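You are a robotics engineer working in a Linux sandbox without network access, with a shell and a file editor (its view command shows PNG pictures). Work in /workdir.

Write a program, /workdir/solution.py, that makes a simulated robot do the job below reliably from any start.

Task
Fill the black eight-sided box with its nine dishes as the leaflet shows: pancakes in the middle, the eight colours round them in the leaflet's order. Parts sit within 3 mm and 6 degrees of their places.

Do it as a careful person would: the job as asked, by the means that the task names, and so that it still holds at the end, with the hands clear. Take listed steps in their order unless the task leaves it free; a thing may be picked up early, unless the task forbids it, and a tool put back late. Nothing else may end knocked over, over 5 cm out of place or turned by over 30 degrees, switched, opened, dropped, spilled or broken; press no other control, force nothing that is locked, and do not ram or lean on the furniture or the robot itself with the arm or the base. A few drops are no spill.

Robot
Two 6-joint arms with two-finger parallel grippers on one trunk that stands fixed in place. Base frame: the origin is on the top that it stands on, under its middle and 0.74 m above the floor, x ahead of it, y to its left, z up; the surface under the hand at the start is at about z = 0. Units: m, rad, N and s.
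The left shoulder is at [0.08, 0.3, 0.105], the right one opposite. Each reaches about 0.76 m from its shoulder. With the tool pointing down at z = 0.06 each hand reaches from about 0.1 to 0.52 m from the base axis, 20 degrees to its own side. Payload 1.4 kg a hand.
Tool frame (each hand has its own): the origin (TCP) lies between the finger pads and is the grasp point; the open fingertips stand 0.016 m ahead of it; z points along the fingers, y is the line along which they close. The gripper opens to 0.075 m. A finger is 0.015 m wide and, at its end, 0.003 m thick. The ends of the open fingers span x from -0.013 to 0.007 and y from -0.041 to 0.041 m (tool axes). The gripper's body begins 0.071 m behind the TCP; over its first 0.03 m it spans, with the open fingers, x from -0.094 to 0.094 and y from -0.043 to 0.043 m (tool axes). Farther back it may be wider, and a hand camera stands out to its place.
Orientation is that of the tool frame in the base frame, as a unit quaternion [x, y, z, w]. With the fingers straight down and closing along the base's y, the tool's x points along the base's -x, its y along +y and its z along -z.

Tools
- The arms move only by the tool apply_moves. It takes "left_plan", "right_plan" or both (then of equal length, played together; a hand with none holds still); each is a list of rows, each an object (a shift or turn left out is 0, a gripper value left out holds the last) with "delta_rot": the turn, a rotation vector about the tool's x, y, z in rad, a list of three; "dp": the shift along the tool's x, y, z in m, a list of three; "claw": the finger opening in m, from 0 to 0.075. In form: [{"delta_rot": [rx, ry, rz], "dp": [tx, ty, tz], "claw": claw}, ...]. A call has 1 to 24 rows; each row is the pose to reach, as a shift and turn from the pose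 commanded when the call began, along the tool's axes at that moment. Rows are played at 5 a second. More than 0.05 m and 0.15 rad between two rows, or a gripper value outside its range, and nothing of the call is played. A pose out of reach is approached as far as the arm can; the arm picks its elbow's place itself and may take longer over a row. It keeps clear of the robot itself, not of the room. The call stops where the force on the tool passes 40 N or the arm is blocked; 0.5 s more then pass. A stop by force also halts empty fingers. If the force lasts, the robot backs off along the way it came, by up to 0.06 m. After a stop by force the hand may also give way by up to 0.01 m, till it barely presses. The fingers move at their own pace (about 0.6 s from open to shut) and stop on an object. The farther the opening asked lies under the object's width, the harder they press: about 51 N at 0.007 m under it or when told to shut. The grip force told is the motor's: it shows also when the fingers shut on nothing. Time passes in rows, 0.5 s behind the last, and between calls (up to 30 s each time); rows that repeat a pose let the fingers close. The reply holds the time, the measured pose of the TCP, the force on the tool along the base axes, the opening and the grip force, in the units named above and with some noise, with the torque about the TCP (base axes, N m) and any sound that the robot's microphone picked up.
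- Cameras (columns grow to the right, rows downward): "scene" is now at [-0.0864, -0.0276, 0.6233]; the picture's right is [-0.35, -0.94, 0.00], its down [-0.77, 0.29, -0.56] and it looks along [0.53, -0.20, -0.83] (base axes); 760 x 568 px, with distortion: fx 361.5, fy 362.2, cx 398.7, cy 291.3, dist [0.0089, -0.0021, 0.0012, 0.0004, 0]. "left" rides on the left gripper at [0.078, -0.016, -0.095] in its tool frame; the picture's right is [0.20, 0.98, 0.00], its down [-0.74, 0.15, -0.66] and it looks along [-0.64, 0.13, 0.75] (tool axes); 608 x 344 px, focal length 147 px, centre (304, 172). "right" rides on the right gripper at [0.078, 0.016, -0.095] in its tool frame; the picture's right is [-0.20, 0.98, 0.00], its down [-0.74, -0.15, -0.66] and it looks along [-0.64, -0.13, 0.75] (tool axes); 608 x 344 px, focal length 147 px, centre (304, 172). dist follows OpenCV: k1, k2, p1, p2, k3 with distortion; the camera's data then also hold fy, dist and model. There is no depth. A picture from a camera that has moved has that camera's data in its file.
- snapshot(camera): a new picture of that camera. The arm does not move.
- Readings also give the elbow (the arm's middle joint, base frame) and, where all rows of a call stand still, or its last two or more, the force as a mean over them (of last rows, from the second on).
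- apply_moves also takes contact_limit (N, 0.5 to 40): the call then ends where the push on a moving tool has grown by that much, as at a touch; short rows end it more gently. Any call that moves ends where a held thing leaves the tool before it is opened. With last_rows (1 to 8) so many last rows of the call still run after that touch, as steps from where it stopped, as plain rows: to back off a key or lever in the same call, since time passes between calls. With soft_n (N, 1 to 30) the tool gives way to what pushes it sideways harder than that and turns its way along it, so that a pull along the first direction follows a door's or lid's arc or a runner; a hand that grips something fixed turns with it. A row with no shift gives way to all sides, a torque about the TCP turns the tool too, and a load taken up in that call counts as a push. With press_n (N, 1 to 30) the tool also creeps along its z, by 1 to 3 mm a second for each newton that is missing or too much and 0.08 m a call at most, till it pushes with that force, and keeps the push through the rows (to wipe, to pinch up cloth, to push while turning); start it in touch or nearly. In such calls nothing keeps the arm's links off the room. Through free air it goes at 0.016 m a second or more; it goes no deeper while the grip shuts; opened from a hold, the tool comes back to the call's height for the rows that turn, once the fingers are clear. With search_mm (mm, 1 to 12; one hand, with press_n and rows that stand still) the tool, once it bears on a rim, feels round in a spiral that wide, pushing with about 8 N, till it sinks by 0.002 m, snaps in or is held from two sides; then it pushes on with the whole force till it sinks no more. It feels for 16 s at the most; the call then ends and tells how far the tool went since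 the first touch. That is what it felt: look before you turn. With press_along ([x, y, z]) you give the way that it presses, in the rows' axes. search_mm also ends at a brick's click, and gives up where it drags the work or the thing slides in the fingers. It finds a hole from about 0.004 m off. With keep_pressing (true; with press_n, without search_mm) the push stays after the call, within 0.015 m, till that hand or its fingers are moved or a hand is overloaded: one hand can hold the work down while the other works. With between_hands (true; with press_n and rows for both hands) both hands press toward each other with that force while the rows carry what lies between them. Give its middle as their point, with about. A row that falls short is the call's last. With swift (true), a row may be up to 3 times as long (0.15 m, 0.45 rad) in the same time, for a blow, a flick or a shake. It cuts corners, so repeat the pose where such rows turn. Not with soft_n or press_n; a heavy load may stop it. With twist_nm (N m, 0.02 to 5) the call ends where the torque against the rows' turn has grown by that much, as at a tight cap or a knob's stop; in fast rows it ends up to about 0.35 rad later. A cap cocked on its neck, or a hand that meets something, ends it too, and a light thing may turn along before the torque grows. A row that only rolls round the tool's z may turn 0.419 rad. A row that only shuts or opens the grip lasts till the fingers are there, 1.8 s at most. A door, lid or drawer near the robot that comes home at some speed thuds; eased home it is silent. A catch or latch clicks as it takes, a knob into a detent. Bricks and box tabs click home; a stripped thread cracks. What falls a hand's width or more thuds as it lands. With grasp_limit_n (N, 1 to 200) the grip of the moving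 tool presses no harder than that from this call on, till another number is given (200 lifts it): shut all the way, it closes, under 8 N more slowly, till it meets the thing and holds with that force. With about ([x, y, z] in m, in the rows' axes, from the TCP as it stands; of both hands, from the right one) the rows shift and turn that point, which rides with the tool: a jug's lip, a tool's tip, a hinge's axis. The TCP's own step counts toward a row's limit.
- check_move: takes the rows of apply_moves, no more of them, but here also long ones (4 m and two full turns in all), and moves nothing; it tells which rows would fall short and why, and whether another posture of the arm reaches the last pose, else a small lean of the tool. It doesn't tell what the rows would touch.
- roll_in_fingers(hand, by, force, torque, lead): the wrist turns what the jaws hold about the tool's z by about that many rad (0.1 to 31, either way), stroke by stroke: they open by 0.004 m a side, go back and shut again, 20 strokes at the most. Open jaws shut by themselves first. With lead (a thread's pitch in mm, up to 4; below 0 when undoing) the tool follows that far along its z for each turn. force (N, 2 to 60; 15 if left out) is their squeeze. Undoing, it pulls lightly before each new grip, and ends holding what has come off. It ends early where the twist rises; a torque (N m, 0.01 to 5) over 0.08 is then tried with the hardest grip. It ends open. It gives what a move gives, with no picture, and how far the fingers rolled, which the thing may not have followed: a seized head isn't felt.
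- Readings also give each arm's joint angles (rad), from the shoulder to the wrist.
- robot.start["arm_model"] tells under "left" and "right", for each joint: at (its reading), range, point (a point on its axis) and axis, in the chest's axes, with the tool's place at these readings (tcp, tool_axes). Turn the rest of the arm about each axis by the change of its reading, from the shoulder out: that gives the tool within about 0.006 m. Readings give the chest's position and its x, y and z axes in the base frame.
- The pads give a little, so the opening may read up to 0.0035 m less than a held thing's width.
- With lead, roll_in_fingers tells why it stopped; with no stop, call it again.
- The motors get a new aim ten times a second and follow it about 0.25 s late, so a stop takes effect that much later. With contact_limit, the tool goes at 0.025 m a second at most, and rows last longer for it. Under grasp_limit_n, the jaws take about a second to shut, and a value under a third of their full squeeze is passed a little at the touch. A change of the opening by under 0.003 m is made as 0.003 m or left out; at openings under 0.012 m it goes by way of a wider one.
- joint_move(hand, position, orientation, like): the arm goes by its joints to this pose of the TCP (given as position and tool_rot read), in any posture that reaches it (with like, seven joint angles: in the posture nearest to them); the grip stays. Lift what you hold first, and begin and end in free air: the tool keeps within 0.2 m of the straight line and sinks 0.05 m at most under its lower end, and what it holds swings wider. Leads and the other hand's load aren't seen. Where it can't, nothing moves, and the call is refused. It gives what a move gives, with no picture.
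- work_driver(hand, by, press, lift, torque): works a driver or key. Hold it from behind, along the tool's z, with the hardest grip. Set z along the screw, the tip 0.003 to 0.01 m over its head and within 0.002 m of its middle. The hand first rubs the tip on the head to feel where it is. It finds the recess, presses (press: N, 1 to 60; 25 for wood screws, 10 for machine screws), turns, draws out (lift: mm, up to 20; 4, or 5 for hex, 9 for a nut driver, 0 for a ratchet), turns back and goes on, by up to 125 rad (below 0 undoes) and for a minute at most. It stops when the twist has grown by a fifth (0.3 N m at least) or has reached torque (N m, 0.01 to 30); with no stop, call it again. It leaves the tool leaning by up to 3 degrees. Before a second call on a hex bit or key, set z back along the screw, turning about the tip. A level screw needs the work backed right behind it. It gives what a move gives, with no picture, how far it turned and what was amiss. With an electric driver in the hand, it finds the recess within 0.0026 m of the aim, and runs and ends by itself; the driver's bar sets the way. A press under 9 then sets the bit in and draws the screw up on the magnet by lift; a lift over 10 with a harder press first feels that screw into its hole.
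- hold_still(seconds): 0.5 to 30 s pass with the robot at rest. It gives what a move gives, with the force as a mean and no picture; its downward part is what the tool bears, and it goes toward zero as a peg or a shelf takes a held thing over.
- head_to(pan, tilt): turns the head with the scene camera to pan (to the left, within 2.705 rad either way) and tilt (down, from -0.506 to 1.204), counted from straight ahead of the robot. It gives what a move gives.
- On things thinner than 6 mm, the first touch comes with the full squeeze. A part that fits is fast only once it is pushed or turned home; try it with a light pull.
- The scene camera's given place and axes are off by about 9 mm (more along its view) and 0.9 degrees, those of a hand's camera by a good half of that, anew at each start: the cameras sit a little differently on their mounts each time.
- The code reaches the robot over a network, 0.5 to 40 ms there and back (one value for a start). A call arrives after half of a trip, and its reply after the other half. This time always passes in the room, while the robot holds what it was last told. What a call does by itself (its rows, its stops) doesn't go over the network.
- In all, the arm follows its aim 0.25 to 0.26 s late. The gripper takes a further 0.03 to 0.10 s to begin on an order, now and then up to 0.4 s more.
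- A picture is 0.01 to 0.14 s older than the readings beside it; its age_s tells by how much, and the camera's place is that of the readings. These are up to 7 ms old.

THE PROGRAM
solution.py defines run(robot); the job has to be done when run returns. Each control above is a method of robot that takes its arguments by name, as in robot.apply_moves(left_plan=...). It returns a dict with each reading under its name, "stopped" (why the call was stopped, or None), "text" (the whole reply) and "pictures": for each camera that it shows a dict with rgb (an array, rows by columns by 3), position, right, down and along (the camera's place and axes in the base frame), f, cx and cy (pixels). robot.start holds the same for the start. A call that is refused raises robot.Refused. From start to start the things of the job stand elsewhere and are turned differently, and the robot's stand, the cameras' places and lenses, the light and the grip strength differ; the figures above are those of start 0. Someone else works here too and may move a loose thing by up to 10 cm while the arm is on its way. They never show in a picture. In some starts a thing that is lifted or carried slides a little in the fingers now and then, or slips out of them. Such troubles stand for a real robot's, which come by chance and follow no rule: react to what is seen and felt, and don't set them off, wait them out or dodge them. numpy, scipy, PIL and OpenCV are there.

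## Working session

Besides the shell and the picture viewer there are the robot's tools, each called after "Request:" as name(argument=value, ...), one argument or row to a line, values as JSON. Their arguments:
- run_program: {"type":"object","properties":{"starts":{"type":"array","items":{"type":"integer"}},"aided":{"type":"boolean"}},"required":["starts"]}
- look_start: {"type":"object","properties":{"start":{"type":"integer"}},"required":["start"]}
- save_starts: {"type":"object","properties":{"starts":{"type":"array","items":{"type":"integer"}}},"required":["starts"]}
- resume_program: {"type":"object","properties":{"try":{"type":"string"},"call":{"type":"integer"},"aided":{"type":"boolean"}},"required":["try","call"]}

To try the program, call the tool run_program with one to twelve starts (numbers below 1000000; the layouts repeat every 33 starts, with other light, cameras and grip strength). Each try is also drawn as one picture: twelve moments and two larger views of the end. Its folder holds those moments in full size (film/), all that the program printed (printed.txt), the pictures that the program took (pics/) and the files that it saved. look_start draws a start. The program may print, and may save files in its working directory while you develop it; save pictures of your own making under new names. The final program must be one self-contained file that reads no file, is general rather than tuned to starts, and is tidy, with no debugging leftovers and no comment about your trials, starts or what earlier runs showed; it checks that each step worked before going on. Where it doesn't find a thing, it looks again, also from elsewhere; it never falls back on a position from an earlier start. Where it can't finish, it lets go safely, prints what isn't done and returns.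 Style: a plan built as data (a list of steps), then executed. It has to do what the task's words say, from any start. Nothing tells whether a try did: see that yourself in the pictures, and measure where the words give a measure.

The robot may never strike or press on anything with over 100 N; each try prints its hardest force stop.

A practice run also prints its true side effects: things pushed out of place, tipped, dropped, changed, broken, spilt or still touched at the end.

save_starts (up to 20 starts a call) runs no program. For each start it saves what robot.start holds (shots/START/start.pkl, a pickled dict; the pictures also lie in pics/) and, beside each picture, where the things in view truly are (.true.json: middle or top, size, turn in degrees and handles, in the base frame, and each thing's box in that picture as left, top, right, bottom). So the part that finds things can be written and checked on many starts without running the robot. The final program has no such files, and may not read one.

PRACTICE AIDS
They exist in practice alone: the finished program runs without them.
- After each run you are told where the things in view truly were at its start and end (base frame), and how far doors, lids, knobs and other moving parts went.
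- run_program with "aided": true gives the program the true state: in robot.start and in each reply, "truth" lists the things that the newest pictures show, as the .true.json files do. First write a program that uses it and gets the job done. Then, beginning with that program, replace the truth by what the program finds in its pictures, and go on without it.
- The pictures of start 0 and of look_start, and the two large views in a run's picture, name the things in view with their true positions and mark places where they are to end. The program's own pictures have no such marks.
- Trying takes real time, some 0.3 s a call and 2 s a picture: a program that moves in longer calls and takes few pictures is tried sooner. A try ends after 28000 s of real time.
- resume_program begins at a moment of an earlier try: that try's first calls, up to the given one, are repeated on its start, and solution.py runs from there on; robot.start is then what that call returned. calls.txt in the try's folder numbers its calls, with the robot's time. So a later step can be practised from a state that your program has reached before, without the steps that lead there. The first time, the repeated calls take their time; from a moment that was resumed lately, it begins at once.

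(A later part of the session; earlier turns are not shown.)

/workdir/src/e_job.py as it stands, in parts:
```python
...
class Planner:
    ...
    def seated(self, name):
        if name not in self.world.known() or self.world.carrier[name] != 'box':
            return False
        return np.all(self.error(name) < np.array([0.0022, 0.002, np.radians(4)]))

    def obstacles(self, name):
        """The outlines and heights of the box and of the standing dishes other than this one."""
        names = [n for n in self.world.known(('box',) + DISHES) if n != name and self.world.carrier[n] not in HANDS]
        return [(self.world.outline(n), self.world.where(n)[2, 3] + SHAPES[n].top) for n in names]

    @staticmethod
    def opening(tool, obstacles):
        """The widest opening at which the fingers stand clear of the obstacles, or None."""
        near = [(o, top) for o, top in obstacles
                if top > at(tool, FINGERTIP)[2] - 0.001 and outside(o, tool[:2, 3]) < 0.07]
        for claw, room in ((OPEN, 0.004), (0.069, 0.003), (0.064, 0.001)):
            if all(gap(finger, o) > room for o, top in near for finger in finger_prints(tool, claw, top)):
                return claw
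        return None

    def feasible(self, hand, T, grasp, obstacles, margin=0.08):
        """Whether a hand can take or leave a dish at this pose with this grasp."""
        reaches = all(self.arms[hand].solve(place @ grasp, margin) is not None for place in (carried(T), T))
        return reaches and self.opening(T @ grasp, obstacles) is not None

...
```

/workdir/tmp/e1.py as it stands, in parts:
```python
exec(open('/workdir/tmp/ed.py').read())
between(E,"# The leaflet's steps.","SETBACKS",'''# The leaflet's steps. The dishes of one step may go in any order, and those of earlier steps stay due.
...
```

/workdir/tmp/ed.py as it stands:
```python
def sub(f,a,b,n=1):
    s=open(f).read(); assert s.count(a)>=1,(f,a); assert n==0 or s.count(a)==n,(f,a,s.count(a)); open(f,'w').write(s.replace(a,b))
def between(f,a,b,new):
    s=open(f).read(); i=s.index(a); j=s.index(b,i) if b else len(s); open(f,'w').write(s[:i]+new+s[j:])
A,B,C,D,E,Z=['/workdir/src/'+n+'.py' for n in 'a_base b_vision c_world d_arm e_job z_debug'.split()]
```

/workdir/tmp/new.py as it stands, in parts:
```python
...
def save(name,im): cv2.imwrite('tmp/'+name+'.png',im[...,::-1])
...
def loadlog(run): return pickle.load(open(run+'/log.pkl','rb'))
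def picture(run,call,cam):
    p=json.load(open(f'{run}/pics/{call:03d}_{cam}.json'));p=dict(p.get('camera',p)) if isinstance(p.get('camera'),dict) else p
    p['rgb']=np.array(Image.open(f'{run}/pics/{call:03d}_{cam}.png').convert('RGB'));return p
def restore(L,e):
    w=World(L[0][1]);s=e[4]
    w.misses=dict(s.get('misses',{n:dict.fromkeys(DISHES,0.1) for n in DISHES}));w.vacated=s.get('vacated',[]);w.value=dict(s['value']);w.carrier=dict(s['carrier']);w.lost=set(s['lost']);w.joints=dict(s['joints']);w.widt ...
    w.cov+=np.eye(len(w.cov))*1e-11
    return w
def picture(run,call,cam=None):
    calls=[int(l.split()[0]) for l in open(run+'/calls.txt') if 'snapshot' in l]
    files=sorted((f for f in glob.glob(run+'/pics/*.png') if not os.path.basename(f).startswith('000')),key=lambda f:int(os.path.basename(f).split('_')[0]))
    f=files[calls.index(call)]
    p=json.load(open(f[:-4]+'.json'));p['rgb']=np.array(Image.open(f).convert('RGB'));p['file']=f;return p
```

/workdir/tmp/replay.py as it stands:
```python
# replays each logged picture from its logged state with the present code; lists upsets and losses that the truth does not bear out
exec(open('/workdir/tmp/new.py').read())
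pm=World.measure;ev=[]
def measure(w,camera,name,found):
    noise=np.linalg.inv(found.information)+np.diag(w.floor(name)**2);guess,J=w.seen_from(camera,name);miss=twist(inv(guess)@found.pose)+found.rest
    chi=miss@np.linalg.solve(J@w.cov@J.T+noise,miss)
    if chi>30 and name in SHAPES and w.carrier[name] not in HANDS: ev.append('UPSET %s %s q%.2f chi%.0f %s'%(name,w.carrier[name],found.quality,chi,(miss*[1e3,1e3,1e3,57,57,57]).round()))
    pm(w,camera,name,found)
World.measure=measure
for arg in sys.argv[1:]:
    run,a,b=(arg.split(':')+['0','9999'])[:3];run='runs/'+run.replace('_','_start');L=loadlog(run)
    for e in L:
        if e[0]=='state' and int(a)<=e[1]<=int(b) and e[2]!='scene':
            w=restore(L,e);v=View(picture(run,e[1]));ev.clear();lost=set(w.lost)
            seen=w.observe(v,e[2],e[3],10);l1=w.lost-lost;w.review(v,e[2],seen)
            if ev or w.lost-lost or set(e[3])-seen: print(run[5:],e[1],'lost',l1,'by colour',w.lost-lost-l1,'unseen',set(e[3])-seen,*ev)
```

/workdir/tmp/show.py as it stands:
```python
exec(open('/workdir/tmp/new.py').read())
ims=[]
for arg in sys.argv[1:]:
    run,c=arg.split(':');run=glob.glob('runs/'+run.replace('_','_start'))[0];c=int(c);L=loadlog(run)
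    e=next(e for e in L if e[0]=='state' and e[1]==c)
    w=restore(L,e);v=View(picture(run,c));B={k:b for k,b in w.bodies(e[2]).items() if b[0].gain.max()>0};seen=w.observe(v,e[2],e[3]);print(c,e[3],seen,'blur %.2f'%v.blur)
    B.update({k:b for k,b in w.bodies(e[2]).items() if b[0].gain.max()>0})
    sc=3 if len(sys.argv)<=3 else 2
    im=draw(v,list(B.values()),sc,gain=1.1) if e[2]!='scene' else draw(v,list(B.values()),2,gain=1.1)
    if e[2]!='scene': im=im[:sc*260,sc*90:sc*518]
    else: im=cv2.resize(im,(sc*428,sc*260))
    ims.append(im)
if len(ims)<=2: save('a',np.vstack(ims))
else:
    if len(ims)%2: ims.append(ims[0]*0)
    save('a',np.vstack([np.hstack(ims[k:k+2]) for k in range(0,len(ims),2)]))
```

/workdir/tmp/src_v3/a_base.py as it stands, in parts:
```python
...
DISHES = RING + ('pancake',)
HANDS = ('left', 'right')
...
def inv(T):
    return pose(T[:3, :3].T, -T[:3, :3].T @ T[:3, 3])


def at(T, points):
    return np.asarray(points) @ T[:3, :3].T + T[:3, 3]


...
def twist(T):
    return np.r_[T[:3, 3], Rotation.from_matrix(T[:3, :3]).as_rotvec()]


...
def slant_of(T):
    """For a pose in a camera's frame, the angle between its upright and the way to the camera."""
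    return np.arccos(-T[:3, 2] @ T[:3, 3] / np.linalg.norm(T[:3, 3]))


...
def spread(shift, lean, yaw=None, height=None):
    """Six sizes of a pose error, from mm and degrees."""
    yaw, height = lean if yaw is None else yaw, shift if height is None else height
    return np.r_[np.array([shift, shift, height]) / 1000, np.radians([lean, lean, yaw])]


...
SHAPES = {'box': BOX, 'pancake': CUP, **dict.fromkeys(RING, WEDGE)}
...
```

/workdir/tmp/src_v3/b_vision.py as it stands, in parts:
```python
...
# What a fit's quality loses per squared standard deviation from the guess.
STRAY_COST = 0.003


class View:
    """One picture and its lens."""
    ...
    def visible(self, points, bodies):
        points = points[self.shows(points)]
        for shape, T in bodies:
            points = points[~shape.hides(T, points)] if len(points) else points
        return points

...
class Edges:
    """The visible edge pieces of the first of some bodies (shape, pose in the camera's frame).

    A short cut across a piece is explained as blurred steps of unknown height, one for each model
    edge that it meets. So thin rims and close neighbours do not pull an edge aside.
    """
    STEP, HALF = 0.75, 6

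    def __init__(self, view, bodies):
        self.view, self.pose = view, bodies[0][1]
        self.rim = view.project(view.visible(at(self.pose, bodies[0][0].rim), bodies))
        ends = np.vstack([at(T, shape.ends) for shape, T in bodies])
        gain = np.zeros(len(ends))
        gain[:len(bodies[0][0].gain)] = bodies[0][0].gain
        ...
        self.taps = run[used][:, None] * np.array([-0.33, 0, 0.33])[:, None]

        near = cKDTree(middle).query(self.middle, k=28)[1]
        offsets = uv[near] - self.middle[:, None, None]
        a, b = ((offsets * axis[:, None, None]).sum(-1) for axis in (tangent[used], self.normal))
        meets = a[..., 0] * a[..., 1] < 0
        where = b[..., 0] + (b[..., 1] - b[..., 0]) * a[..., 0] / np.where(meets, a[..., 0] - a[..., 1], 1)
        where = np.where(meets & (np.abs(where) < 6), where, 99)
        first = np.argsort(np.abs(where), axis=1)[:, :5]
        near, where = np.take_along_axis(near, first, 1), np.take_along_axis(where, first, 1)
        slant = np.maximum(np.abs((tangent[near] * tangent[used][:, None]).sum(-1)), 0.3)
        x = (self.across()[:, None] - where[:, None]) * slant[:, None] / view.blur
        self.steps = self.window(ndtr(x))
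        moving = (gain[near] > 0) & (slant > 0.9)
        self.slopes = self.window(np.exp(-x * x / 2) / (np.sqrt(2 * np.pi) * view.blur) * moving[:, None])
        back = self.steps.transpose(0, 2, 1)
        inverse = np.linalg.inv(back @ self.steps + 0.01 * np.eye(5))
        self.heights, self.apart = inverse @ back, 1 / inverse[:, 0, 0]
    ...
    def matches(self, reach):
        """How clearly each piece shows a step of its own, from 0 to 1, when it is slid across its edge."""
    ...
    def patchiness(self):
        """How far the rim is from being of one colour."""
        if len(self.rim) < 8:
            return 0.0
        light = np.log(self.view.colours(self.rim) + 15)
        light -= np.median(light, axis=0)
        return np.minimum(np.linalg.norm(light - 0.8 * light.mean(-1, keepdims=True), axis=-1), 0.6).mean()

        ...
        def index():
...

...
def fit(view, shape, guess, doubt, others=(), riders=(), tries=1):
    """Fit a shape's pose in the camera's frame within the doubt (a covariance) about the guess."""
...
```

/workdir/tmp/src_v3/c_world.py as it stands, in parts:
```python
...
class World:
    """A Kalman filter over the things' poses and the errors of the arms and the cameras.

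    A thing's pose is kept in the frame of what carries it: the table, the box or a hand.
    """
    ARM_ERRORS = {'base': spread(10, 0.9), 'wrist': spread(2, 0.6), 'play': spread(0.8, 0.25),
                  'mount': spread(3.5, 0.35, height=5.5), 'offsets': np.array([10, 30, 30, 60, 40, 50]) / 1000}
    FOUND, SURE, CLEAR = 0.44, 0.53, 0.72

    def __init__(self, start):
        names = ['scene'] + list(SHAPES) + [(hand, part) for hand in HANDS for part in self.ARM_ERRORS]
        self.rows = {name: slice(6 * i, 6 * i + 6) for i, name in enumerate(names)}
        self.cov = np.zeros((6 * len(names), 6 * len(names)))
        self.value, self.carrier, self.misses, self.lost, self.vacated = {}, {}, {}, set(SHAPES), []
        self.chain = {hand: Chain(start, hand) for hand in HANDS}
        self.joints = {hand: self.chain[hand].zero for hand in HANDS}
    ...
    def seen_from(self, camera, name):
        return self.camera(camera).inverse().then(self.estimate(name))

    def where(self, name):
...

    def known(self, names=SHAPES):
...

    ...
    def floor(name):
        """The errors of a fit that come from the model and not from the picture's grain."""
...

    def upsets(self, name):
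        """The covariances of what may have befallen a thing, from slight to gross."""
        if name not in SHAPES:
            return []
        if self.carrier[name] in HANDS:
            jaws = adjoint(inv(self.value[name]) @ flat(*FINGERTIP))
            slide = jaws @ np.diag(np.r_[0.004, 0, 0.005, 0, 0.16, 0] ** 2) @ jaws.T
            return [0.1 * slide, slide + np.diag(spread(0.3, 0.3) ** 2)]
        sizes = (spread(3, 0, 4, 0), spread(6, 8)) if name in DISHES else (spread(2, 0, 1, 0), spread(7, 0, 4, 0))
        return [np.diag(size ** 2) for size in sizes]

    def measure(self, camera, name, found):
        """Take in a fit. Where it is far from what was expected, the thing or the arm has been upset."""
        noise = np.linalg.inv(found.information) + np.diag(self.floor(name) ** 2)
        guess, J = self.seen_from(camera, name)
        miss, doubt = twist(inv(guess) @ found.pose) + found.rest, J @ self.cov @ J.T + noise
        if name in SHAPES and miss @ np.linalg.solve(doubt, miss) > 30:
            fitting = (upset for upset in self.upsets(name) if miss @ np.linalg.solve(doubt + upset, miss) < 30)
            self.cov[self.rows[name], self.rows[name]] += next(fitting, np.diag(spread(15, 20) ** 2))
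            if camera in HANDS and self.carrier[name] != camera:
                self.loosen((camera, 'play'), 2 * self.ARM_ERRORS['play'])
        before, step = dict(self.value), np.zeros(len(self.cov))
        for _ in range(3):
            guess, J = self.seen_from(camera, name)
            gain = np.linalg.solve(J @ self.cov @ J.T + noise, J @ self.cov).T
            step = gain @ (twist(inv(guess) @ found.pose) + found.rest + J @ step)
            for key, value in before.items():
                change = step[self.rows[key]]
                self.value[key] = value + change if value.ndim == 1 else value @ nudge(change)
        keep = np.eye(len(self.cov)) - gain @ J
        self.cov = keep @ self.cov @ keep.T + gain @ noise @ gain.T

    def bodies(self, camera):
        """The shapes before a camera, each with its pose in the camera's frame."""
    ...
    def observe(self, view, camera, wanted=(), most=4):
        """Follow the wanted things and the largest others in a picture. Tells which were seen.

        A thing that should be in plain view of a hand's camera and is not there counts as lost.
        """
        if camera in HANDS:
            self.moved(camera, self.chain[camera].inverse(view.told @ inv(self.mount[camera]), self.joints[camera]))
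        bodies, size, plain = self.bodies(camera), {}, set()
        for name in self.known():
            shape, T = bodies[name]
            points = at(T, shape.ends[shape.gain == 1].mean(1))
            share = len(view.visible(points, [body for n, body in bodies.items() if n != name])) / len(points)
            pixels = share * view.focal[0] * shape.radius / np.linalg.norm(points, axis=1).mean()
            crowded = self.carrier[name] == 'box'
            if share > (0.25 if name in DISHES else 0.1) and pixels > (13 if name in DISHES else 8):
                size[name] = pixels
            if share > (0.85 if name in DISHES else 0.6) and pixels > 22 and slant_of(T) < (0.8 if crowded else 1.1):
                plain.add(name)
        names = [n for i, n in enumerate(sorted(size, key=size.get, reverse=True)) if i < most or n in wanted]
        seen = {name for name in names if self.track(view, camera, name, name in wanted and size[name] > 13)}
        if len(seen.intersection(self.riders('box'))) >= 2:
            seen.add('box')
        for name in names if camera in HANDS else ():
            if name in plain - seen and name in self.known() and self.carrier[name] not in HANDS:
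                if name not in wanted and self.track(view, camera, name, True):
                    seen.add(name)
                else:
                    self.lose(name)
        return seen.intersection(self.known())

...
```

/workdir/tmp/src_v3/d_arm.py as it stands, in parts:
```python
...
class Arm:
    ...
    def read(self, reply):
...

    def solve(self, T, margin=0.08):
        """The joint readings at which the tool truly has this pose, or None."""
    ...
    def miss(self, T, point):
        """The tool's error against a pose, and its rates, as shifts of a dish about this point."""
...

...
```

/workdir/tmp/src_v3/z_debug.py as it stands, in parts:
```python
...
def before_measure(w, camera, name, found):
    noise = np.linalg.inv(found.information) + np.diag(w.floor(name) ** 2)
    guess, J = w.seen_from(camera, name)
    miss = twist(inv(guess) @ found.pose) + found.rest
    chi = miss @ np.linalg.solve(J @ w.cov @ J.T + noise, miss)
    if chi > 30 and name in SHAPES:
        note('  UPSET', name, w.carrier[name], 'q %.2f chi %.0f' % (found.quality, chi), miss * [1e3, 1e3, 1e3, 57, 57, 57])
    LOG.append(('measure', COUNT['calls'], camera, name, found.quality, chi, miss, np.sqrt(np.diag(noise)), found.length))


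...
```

View /workdir/tmp/a.png

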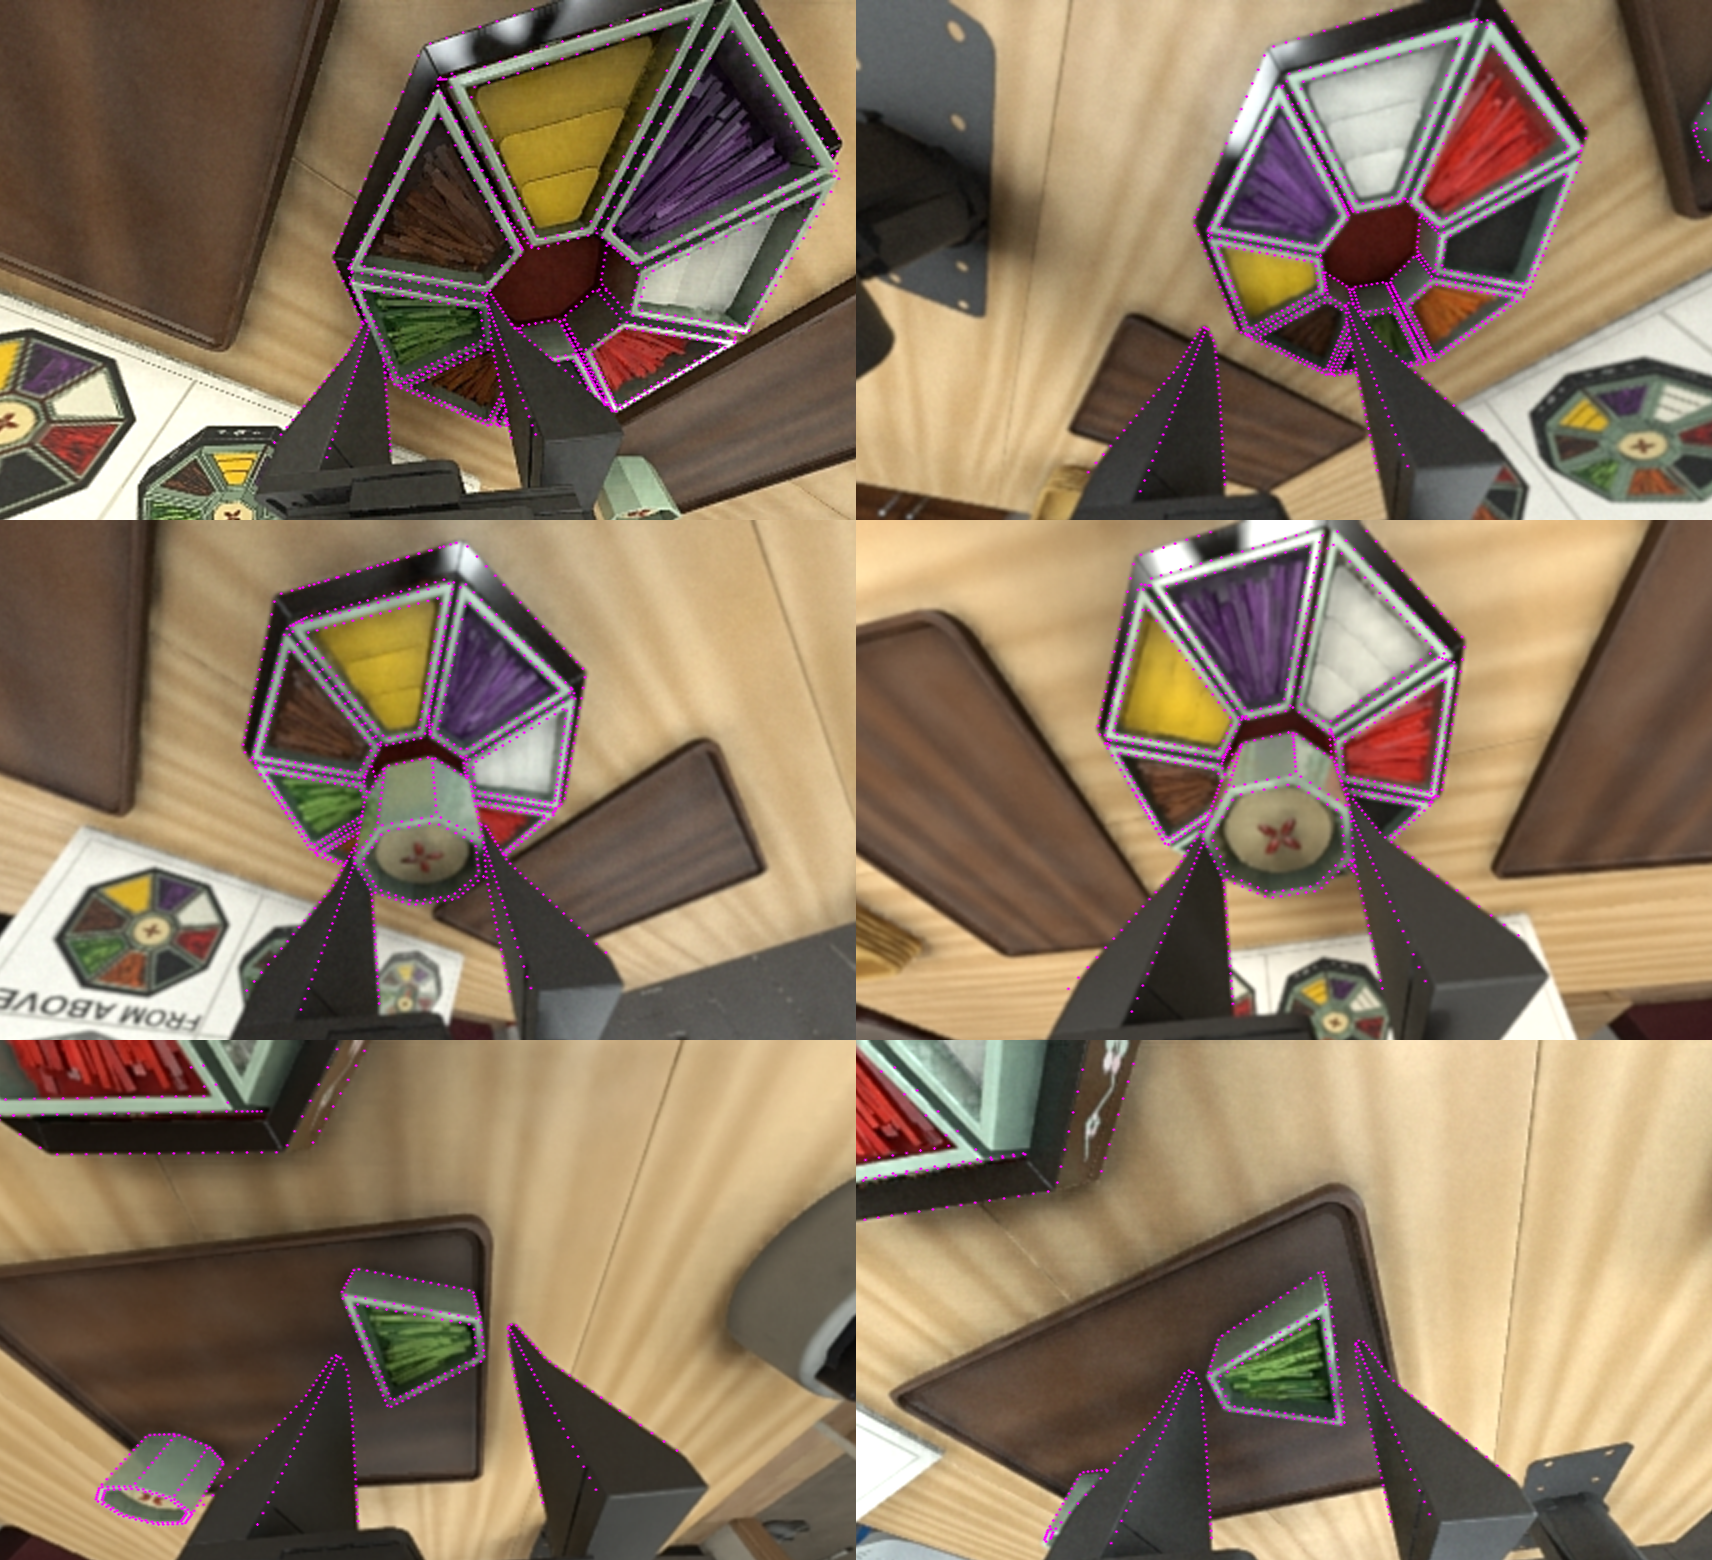

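```bash
cd /workdir && export OMP_NUM_THREADS=1 && cat > tmp/t40.py <<'EOF'
# quality of narrow fits of seated bystanders against distance, slant, share
exec(open('/workdir/tmp/new.py').read())
rows=[]
for run in sorted(glob.glob('runs/010_*'))[int(sys.argv[1])::2]:
    L=loadlog(run)
    for e in [e for e in L if e[0]=='state' and e[2]!='scene'][::2]:
        w=restore(L,e);v=View(picture(run,e[1]));cam=e[2]
        w.observe(v,cam,e[3],0)
        B=w.bodies(cam)
        for n in w.known(DISHES):
            if w.carrier[n] in HANDS: continue
            shape,T=B[n];others=[b for k,b in B.items() if k!=n]
            pts=at(T,shape.ends[shape.gain==1].mean(1));share=len(v.visible(pts,others))/len(pts)
            d=np.linalg.norm(pts,axis=1).mean();z=pts[:,2].mean()
            px=share*v.focal[0]*shape.radius/d
            if share<.25 or px<13: continue
            J=w.seen_from(cam,n).rates;doubt=2*J@w.cov@J.T+np.diag(spread(.5,.5)**2)
            if np.trace(doubt[:3,:3])>.006**2: continue
            f=fit(v,shape,T,doubt,others)
            if f.information is None: continue
            noise=np.linalg.inv(f.information)+np.diag(w.floor(n)**2);miss=twist(inv(T)@f.pose)+f.rest
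            chi=miss@np.linalg.solve(J@w.cov@J.T+noise,miss)
            rows.append((int(run.split('start')[1]),e[1],DISHES.index(n),w.carrier[n]=='box',share,d,z,slant_of(T),v.blur,f.quality,chi,f.length))
np.save('tmp/q%s.npy'%sys.argv[1],np.array(rows))
EOF
(python3 tmp/t40.py 0 & python3 tmp/t40.py 1; wait); cat > tmp/t41.py <<'EOF'
import numpy as np
np.set_printoptions(precision=2,suppress=True,linewidth=200)
R=np.vstack([np.load('/workdir/tmp/q%d.npy'%i) for i in (0,1)])
for box in (1,0):
  for lo,hi in ((0,.05),(.05,.07),(.07,.09),(.09,.12),(.12,.16),(.16,.4)):
    for s0,s1 in ((.25,.6),(.6,.85),(.85,1.01)):
        m=(R[:,3]==box)&(R[:,6]>=lo)&(R[:,6]<hi)&(R[:,4]>=s0)&(R[:,4]<s1)
        if m.sum()>4: print('box' if box else 'tray','z',lo,'share',s0,'n',m.sum(),'q',np.percentile(R[m,9],[0,2,10,50]),'chi',np.percentile(R[m,10],[50,90,100]))
EOF
python3 tmp/t41.py
```

```text
box z 0.05 share 0.25 n 10 q [0.32 0.35 0.44 0.69] chi [10.39 38.65 59.19]
box z 0.07 share 0.25 n 15 q [0.4  0.44 0.58 0.77] chi [ 6.93 22.66 93.4 ]
box z 0.07 share 0.6 n 14 q [0.57 0.59 0.65 0.74] chi [ 2.83 11.17 15.01]
box z 0.07 share 0.85 n 16 q [0.56 0.56 0.58 0.76] chi [ 4.54  8.3  30.31]
box z 0.09 share 0.25 n 22 q [0.23 0.33 0.54 0.77] chi [ 5.1  16.33 17.55]
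box z 0.09 share 0.6 n 31 q [0.67 0.68 0.7  0.8 ] chi [ 3.24  7.12 13.77]
box z 0.09 share 0.85 n 177 q [0.44 0.55 0.62 0.8 ] chi [ 2.77  9.45 50.74]
box z 0.12 share 0.25 n 5 q [0.67 0.67 0.69 0.76] chi [2.51 3.41 3.9 ]
box z 0.12 share 0.6 n 29 q [0.59 0.6  0.63 0.77] chi [ 2.34  6.65 11.48]
box z 0.12 share 0.85 n 340 q [0.47 0.57 0.65 0.81] chi [ 1.69  5.35 37.75]
box z 0.16 share 0.25 n 125 q [0.26 0.43 0.5  0.65] chi [ 1.95  4.   14.01]
box z 0.16 share 0.6 n 124 q [0.32 0.37 0.5  0.68] chi [ 1.72  4.96 11.51]
box z 0.16 share 0.85 n 365 q [0.12 0.39 0.54 0.73] chi [ 1.51  4.98 31.79]
tray z 0.05 share 0.25 n 10 q [0.72 0.73 0.75 0.83] chi [ 5.95 13.42 16.93]
tray z 0.07 share 0.25 n 20 q [0.68 0.69 0.73 0.86] chi [ 3.02 10.84 16.55]
tray z 0.07 share 0.6 n 11 q [0.69 0.7  0.72 0.83] chi [1.66 3.28 6.31]
tray z 0.09 share 0.25 n 30 q [0.51 0.58 0.69 0.86] chi [ 3.1  13.92 22.19]
tray z 0.09 share 0.6 n 13 q [0.82 0.82 0.83 0.83] chi [1.5  3.83 5.53]
tray z 0.09 share 0.85 n 50 q [0.7  0.72 0.75 0.82] chi [1.32 2.62 5.75]
tray z 0.12 share 0.25 n 7 q [0.66 0.66 0.67 0.79] chi [2.02 2.82 3.14]
tray z 0.12 share 0.6 n 18 q [0.69 0.71 0.74 0.82] chi [1.83 4.16 5.1 ]
tray z 0.12 share 0.85 n 225 q [0.61 0.69 0.73 0.82] chi [ 1.02  3.38 32.47]
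tray z 0.16 share 0.25 n 28 q [0.34 0.47 0.6  0.71] chi [1.7  3.5  9.74]
tray z 0.16 share 0.6 n 72 q [0.41 0.54 0.57 0.71] chi [1.62 3.09 4.76]
tray z 0.16 share 0.85 n 337 q [0.32 0.54 0.63 0.78] chi [ 1.28  3.5  90.29]
```

```bash
cd /workdir && export OMP_NUM_THREADS=1 && cat > tmp/t42.py <<'EOF'
exec(open('/workdir/tmp/new.py').read())
R=np.vstack([np.load('/workdir/tmp/q%d.npy'%i) for i in (0,1)])
m=(R[:,3]==1)&(R[:,4]>.85)&(R[:,6]<.16)&((R[:,9]<.57)|(R[:,10]>25))
ims=[];done=set()
for r in R[m]:
    key=(r[0],r[2])
    print(int(r[0]),int(r[1]),DISHES[int(r[2])],r[4:])
    if key in done or len(ims)>=12: continue
    done.add(key)
    run='runs/010_start%d'%r[0];L=loadlog(run);e=next(e for e in L if e[0]=='state' and e[1]==r[1]);w=restore(L,e);v=View(picture(run,e[1]));cam=e[2];w.observe(v,cam,e[3],0)
    B=w.bodies(cam);n=DISHES[int(r[2])];shape,T=B.pop(n);J=w.seen_from(cam,n).rates
    f=fit(v,shape,T,2*J@w.cov@J.T+np.diag(spread(.5,.5)**2),list(B.values()))
    E=Edges(v,[(shape,f.pose)]+list(B.values()));q=E.matches(0)[:,0]
    lo,hi=E.middle.min(0)-6,E.middle.max(0)+6;s=420/(hi-lo).max()
    M=np.array([[s,0,-lo[0]*s],[0,s,-lo[1]*s]]);im=cv2.warpAffine(np.clip(v.rgb,0,255).astype(np.uint8),M,(420,420),flags=cv2.INTER_CUBIC)
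    for p,qq in zip(E.middle,q): cv2.circle(im,tuple(np.round((p-lo)*s).astype(int)),2,(255,0,0) if qq<.4 else (0,0,255),-1)
    cv2.putText(im,'%d:%d q%.2f p%.2f'%(r[0],r[1],f.quality,E.patchiness()),(3,15),0,.5,(0,255,255),1);ims.append(im)
while len(ims)%4: ims.append(ims[0]*0)
save('a',np.vstack([np.hstack(ims[k:k+4]) for k in range(0,len(ims),4)]))
EOF
python3 tmp/t42.py
```

```text
50 377 radish [  1.     0.15   0.12   0.24   0.77   0.62  25.26 429.45]
52 80 red pepper [  1.     0.15   0.12   0.3    0.67   0.57  15.5  576.82]
52 169 red cabbage [  1.     0.17   0.13   0.23   0.67   0.57   6.78 532.04]
52 323 egg yolk [  1.     0.17   0.13   0.26   0.67   0.47   3.57 534.71]
52 329 egg yolk [  1.     0.15   0.12   0.28   0.67   0.47   5.67 581.5 ]
52 342 egg yolk [  0.96   0.12   0.09   0.29   0.67   0.44  26.16 707.42]
55 399 red cabbage [  1.     0.14   0.13   0.25   1.     0.56   5.24 485.2 ]
55 435 egg yolk [  1.     0.14   0.12   0.26   1.     0.53  50.74 521.43]
57 205 carrot [  1.     0.1    0.09   0.31   0.67   0.56   7.69 678.8 ]
57 273 red pepper [  0.86   0.24   0.12   1.16   0.67   0.55   4.01 480.74]
57 369 radish [  0.96   0.18   0.13   0.25   0.67   0.63  37.75 481.42]
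51 199 red pepper [  0.95   0.13   0.08   0.75   0.77   0.77  30.31 809.33]
51 289 egg yolk [  0.99   0.15   0.12   0.23   0.75   0.5    4.4  580.5 ]
51 299 egg yolk [  0.86   0.11   0.08   0.29   0.78   0.56   2.73 716.09]
53 339 egg yolk [  1.     0.19   0.15   0.17   0.73   0.52   1.33 419.65]
53 371 egg yolk [  1.     0.19   0.15   0.16   0.74   0.5    1.07 423.59]
58 358 egg yolk [  1.     0.18   0.14   0.15   0.78   0.54   2.03 449.  ]
58 358 red cabbage [  1.     0.18   0.14   0.14   0.78   0.56   1.42 449.58]
```

View /workdir/tmp/a.png

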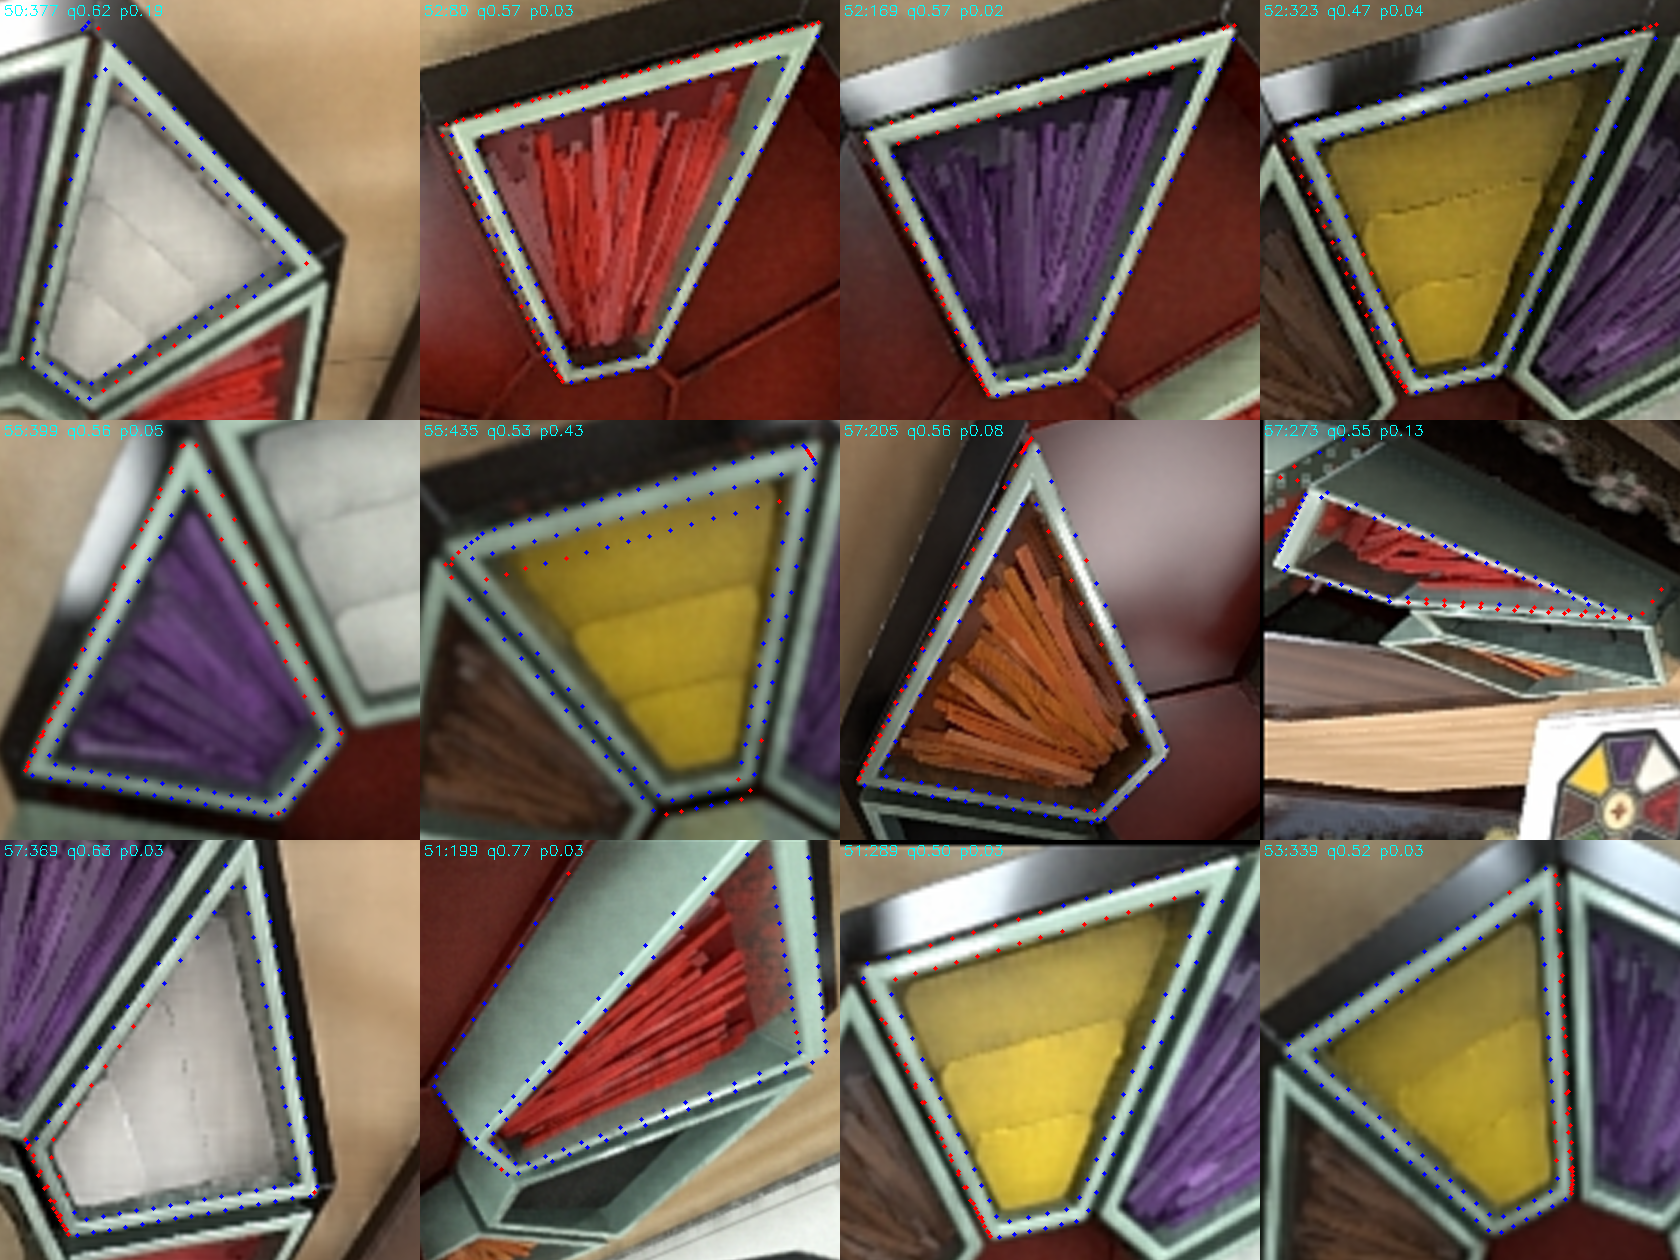

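```bash
cd /workdir && export OMP_NUM_THREADS=1 && cat > tmp/e2.py <<'EOF'
exec(open('/workdir/tmp/ed.py').read())
sub(B,'''        first = np.argsort(np.abs(where), axis=1)[:, :5]
''','''        where[:, 1:][np.abs(where[:, 1:]) < MERGE * view.blur] = 99
        first = np.argsort(np.abs(where), axis=1)[:, :5]
''')
sub(B,"STRAY_COST = 0.003\n","STRAY_COST = 0.003\nMERGE = float(__import__('os').environ.get('MERGE', 0))\n")
EOF
python3 tmp/e2.py; sed -i 's/for box in (1,0):/for box in (1,):/; s/((0,.05),(.05,.07),(.07,.09),(.09,.12),(.12,.16),(.16,.4))/((0,.09),(.09,.16),(.16,.4))/; s/((.25,.6),(.6,.85),(.85,1.01))/((.25,.85),(.85,1.01))/' tmp/t41.py; python3 tmp/t41.py; for m in 0.7 1.2; do export MERGE=$m; (python3 tmp/t40.py 0 & python3 tmp/t40.py 1; wait); echo MERGE $m; python3 tmp/t41.py; done
```

```text
box z 0 share 0.25 n 40 q [0.32 0.38 0.55 0.75] chi [ 6.26 25.45 93.4 ]
box z 0 share 0.85 n 16 q [0.56 0.56 0.58 0.76] chi [ 4.54  8.3  30.31]
box z 0.09 share 0.25 n 87 q [0.23 0.51 0.66 0.78] chi [ 2.74  8.4  17.55]
box z 0.09 share 0.85 n 517 q [0.44 0.56 0.64 0.81] chi [ 1.97  6.1  50.74]
box z 0.16 share 0.25 n 249 q [0.26 0.4  0.5  0.67] chi [ 1.82  4.49 14.01]
box z 0.16 share 0.85 n 365 q [0.12 0.39 0.54 0.73] chi [ 1.51  4.98 31.79]
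MERGE 0.7
box z 0 share 0.25 n 40 q [0.5  0.59 0.65 0.79] chi [ 7.73 27.23 58.32]
box z 0 share 0.85 n 16 q [0.6  0.61 0.67 0.8 ] chi [ 4.17 10.88 31.26]
box z 0.09 share 0.25 n 87 q [0.56 0.61 0.69 0.79] chi [ 2.62 10.93 23.62]
box z 0.09 share 0.85 n 518 q [0.56 0.63 0.73 0.85] chi [ 1.93  6.51 25.24]
box z 0.16 share 0.25 n 248 q [0.33 0.46 0.55 0.72] chi [ 1.73  4.59 14.08]
box z 0.16 share 0.85 n 364 q [0.16 0.4  0.56 0.77] chi [ 1.4   5.02 32.83]
MERGE 1.2
box z 0 share 0.25 n 40 q [0.62 0.65 0.68 0.81] chi [ 7.86 27.05 58.35]
box z 0 share 0.85 n 17 q [0.64 0.67 0.72 0.84] chi [ 4.34 12.14 19.33]
box z 0.09 share 0.25 n 87 q [0.61 0.64 0.69 0.81] chi [ 2.55 11.52 23.16]
box z 0.09 share 0.85 n 517 q [0.53 0.65 0.74 0.85] chi [ 1.92  6.76 51.96]
box z 0.16 share 0.25 n 248 q [0.32 0.46 0.56 0.74] chi [ 1.81  4.69 28.35]
box z 0.16 share 0.85 n 364 q [0.15 0.4  0.53 0.76] chi [ 1.48  5.15 34.88]
```

```bash
cd /workdir && export OMP_NUM_THREADS=1 && cat > tmp/e3.py <<'EOF'
exec(open('/workdir/tmp/ed.py').read())
sub(B,"np.abs(where[:, 1:]) < MERGE * view.blur]","np.abs(where[:, 1:]) < 0.95 * view.blur]")
sub(B,"MERGE = float(__import__('os').environ.get('MERGE', 0))\n","")
sub(B,'''So thin rims and close neighbours do not pull an edge aside.
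''','''So thin rims and close neighbours do not pull an edge aside. Edges nearer
    than the picture's blur count as one.
''')
between(C,"    def measure(self, camera, name, found):","            fitting = (upset",'''    def surprise(self, camera, name, found, upset=0.0):
        """The squared number of standard deviations by which a fit misses what is expected."""
        guess, J = self.seen_from(camera, name)
        miss = twist(inv(guess) @ found.pose) + found.rest
        return miss @ np.linalg.solve(J @ self.cov @ J.T + self.noise(name, found) + upset, miss)

    def measure(self, camera, name, found):
        """Take in a fit. Where it is far from what was expected, the thing or the arm has been upset."""
        if name in SHAPES and self.surprise(camera, name, found) > self.ODD:
''')
sub(C,"if miss @ np.linalg.solve(doubt + upset, miss) < 30)","if self.surprise(camera, name, found, upset) < self.ODD)")
sub(C,"        before, step = dict(self.value), np.zeros(len(self.cov))\n","        before, step, noise = dict(self.value), np.zeros(len(self.cov)), self.noise(name, found)\n")
between(C,"    @staticmethod\n    def floor(name):","    def upsets",'''    @staticmethod
    def noise(name, found):
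        """The covariance of a fit: from the picture's grain, and from the model."""
        sizes = spread(0.2, 0.4, 0.2) if name in DISHES else spread(0.15, 0.12)
        return np.linalg.inv(found.information) + np.diag(sizes ** 2)

''')
sub(C,"FOUND, SURE, CLEAR = 0.44, 0.53, 0.72","FOUND, SURE, CLEAR, ODD = 0.46, 0.56, 0.74, 30")
sub(C,'''            return False
        misses = food''','''            return False
        if name in SHAPES and not insist and self.surprise(camera, name, found) > self.ODD:
            return False
        misses = food''')
sub(C,'''        seen = {name for name in names if''','''        names.sort(key=lambda name: name not in plain)
        seen = {name for name in names if''')
sub(Z,"noise = np.linalg.inv(found.information) + np.diag(w.floor(name) ** 2)","noise = w.noise(name, found)")
sub('/workdir/tmp/replay.py',"noise=np.linalg.inv(found.information)+np.diag(w.floor(name)**2)","noise=w.noise(name,found)")
sub('/workdir/tmp/t40.py',"noise=np.linalg.inv(f.information)+np.diag(w.floor(n)**2)","noise=w.noise(n,f)")
EOF
python3 tmp/e3.py; cat tmp/t31.py tmp/t32.py; (python3 tmp/replay.py 010_50 010_51 010_52 010_53 > tmp/o0.txt & python3 tmp/replay.py 010_55 010_56 010_57 010_58 > tmp/o1.txt; wait); cat tmp/o0.txt tmp/o1.txt | cut -c1-200
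```

```text
# search statistics: true and false finds by quality; each dish is hidden from the model in turn (all at once)
exec(open('/workdir/tmp/new.py').read())
out=[];plain=World.measure
for run in sys.argv[2:]:
    L=loadlog(run);S=[e for e in L if e[0]=='state'];seen={e[1]:e for e in L if e[0]=='seen'}
    rng=np.random.default_rng(0);sc=[e for e in S if e[2]=='scene'][1:];hd=[e for e in S if e[2]!='scene' and e[1]>12]
    for e in sc[::max(1,len(sc)//5)]+hd[::len(hd)//22]:
        w=restore(L,e);v=View(picture(run,e[1]))
        if 'box' in w.lost: continue
        w.observe(v,e[2],e[3])
        if 'box' in w.lost: continue
        T=seen[e[1]][4];off=w.where('box')[:2,3]-T['box']['centre'][:2] if 'box' in T else np.zeros(2)
        for n in DISHES:
            if w.carrier.get(n) not in HANDS: w.lost.add(n);w.value.pop(n,None)
        w.SURE=0.40;found={}
        def measure(self,camera,name,f): found[name]=f.quality;plain(self,camera,name,f)
        World.measure=measure;w.search(v,e[2]);World.measure=plain
        for n,q in found.items():
            P=w.where(n);t=T.get(n);ok=t is not None and np.hypot(*(P[:2,3]-off-t['centre'][:2]))<0.018
            yaw=ok and abs(wrap(yaw_of(P)-np.radians(t['yaw']+90),SHAPES[n].period))<0.15
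            out.append((run,e[1],e[2],n,q,ok,yaw,w.misses[n][n],w.carrier[n],tuple((P[:2,3]*1e3).round())))
pickle.dump(out,open('tmp/s%s.pkl'%sys.argv[1],'wb'))
import pickle,numpy as np
o=sum((pickle.load(open('/workdir/tmp/s%d.pkl'%i,'rb')) for i in (0,1)),[])
good=[x for x in o if x[6]];print(len(good),np.histogram([x[4] for x in good],[.4,.45,.5,.55,.6,.7,1])[0])
for x in sorted(o,key=lambda x:-x[4]):
    if not x[6]: print(x[0][5:],*x[1:4],'q %.2f'%x[4],x[5],'miss %.2f'%x[7],x[8],[int(k) for k in x[9]])
010_start50 17 lost {'red pepper'} by colour set() unseen {'red pepper'}
010_start50 225 lost {'box'} by colour set() unseen {'box'} UPSET cucumber table q0.85 chi202 [ 6. -3. 17.  0. -3.  1.]
010_start50 228 lost set() by colour set() unseen {'box'}
010_start50 231 lost set() by colour set() unseen set() UPSET pancake table q0.80 chi91 [-2.  1. -6.  2.  1. -1.]
010_start51 308 lost set() by colour set() unseen {'box'}
010_start51 312 lost set() by colour set() unseen {'box'}
010_start52 59 lost {'red cabbage'} by colour set() unseen {'red cabbage'}
010_start52 347 lost set() by colour set() unseen set() UPSET egg yolk box q0.59 chi47 [-4. -1. -2. -0.  6.  2.]
010_start53 18 lost {'carrot'} by colour set() unseen {'carrot'}
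010_start55 89 lost {'carrot'} by colour set() unseen {'carrot'}
010_start55 229 lost set() by colour set() unseen {'box'}
010_start55 419 lost set() by colour set() unseen set() UPSET red cabbage box q0.86 chi36 [-1. -1.  0.  2.  1. -1.]
010_start56 383 lost set() by colour set() unseen {'box'}
010_start56 387 lost set() by colour set() unseen {'box'}
010_start56 432 lost set() by colour set() unseen set() UPSET radish box q0.82 chi31 [ 1.  2.  1.  3. -3.  0.]
010_start58 297 lost set() by colour set() unseen {'box'}
```

```bash
cd /workdir && export OMP_NUM_THREADS=1 && python3 tmp/show.py 010_50:225 010_50:228 010_51:308 010_55:229 010_56:383 010_58:297;  awk -F'[][ ]' '$2>=212 && $2<240' runs/010_start50/notes.txt | cut -c1-150
```

```text
225 ('box', 'egg yolk') {'cucumber', 'egg yolk'} blur 0.71
228 ('box', 'egg yolk') {'egg yolk'} blur 0.74
308 ('box', 'pancake') {'pancake'} blur 0.90
229 ('box', 'black mushroom') {'black mushroom', 'egg yolk', 'radish', 'pancake'} blur 0.79
383 ('box', 'pancake') {'pancake'} blur 0.74
297 ('box', 'pancake') {'pancake'} blur 0.67
[216 361s]   steer 0.7/1.0 [-0.42  0.45  0.11  0.16  0.02  0.22] calls 5
[219 365s]   steer 0.9/1.2 [-0.59 -0.55  0.17 -0.23  0.11  0.13] calls 3
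[220 368s]   grip 0.065 0.0648
[222 370s] RELEASED radish box [0.85 0.22 0.18] True
[225 378s]   UPSET cucumber table q 0.59 chi 122 [ 6.78 -1.93  1.11 -2.19 -2.85  0.64]
[225 378s]   UPSET box table q 0.47 chi 46 [-5.64  8.43 -4.37  0.23  1.47  0.41]
[225 378s]   no fit left red pepper ['0.43'] 282
[225 378s]   no fit left radish ['0.33'] 340
[225 378s]   no fit left red cabbage ['0.24'] 256
[231 395s]   UPSET pancake table q 0.74 chi 42 [-1.3   1.48 -9.04  3.7   0.4  -0.26]
[231 395s]   no fit left carrot ['0.29'] 105
[233 400s]   no fit left red pepper ['0.44'] 200
[233 400s]   no fit left radish ['0.41'] 229
[233 400s]   UPSET red cabbage box q 0.69 chi 82 [ 1.33  2.23 -4.93 -0.9  -0.76 -0.52]
[233 400s] CAL left offsets [-7.3  42.64 12.91 36.57 24.85 65.56] base [16.87  4.44  8.76  2.36 -8.5   3.79] mount [ -0.99  -4.47  -5.37  -2.71   0.47
[233 400s] PICK egg yolk left lean 0 at [286.27 115.87   4.71]
[235 404s]   UPSET black mushroom box q 0.67 chi 34 [-3.09 -2.59 -3.44  1.73  0.5  -1.11]
[235 404s] search left still lost []
```

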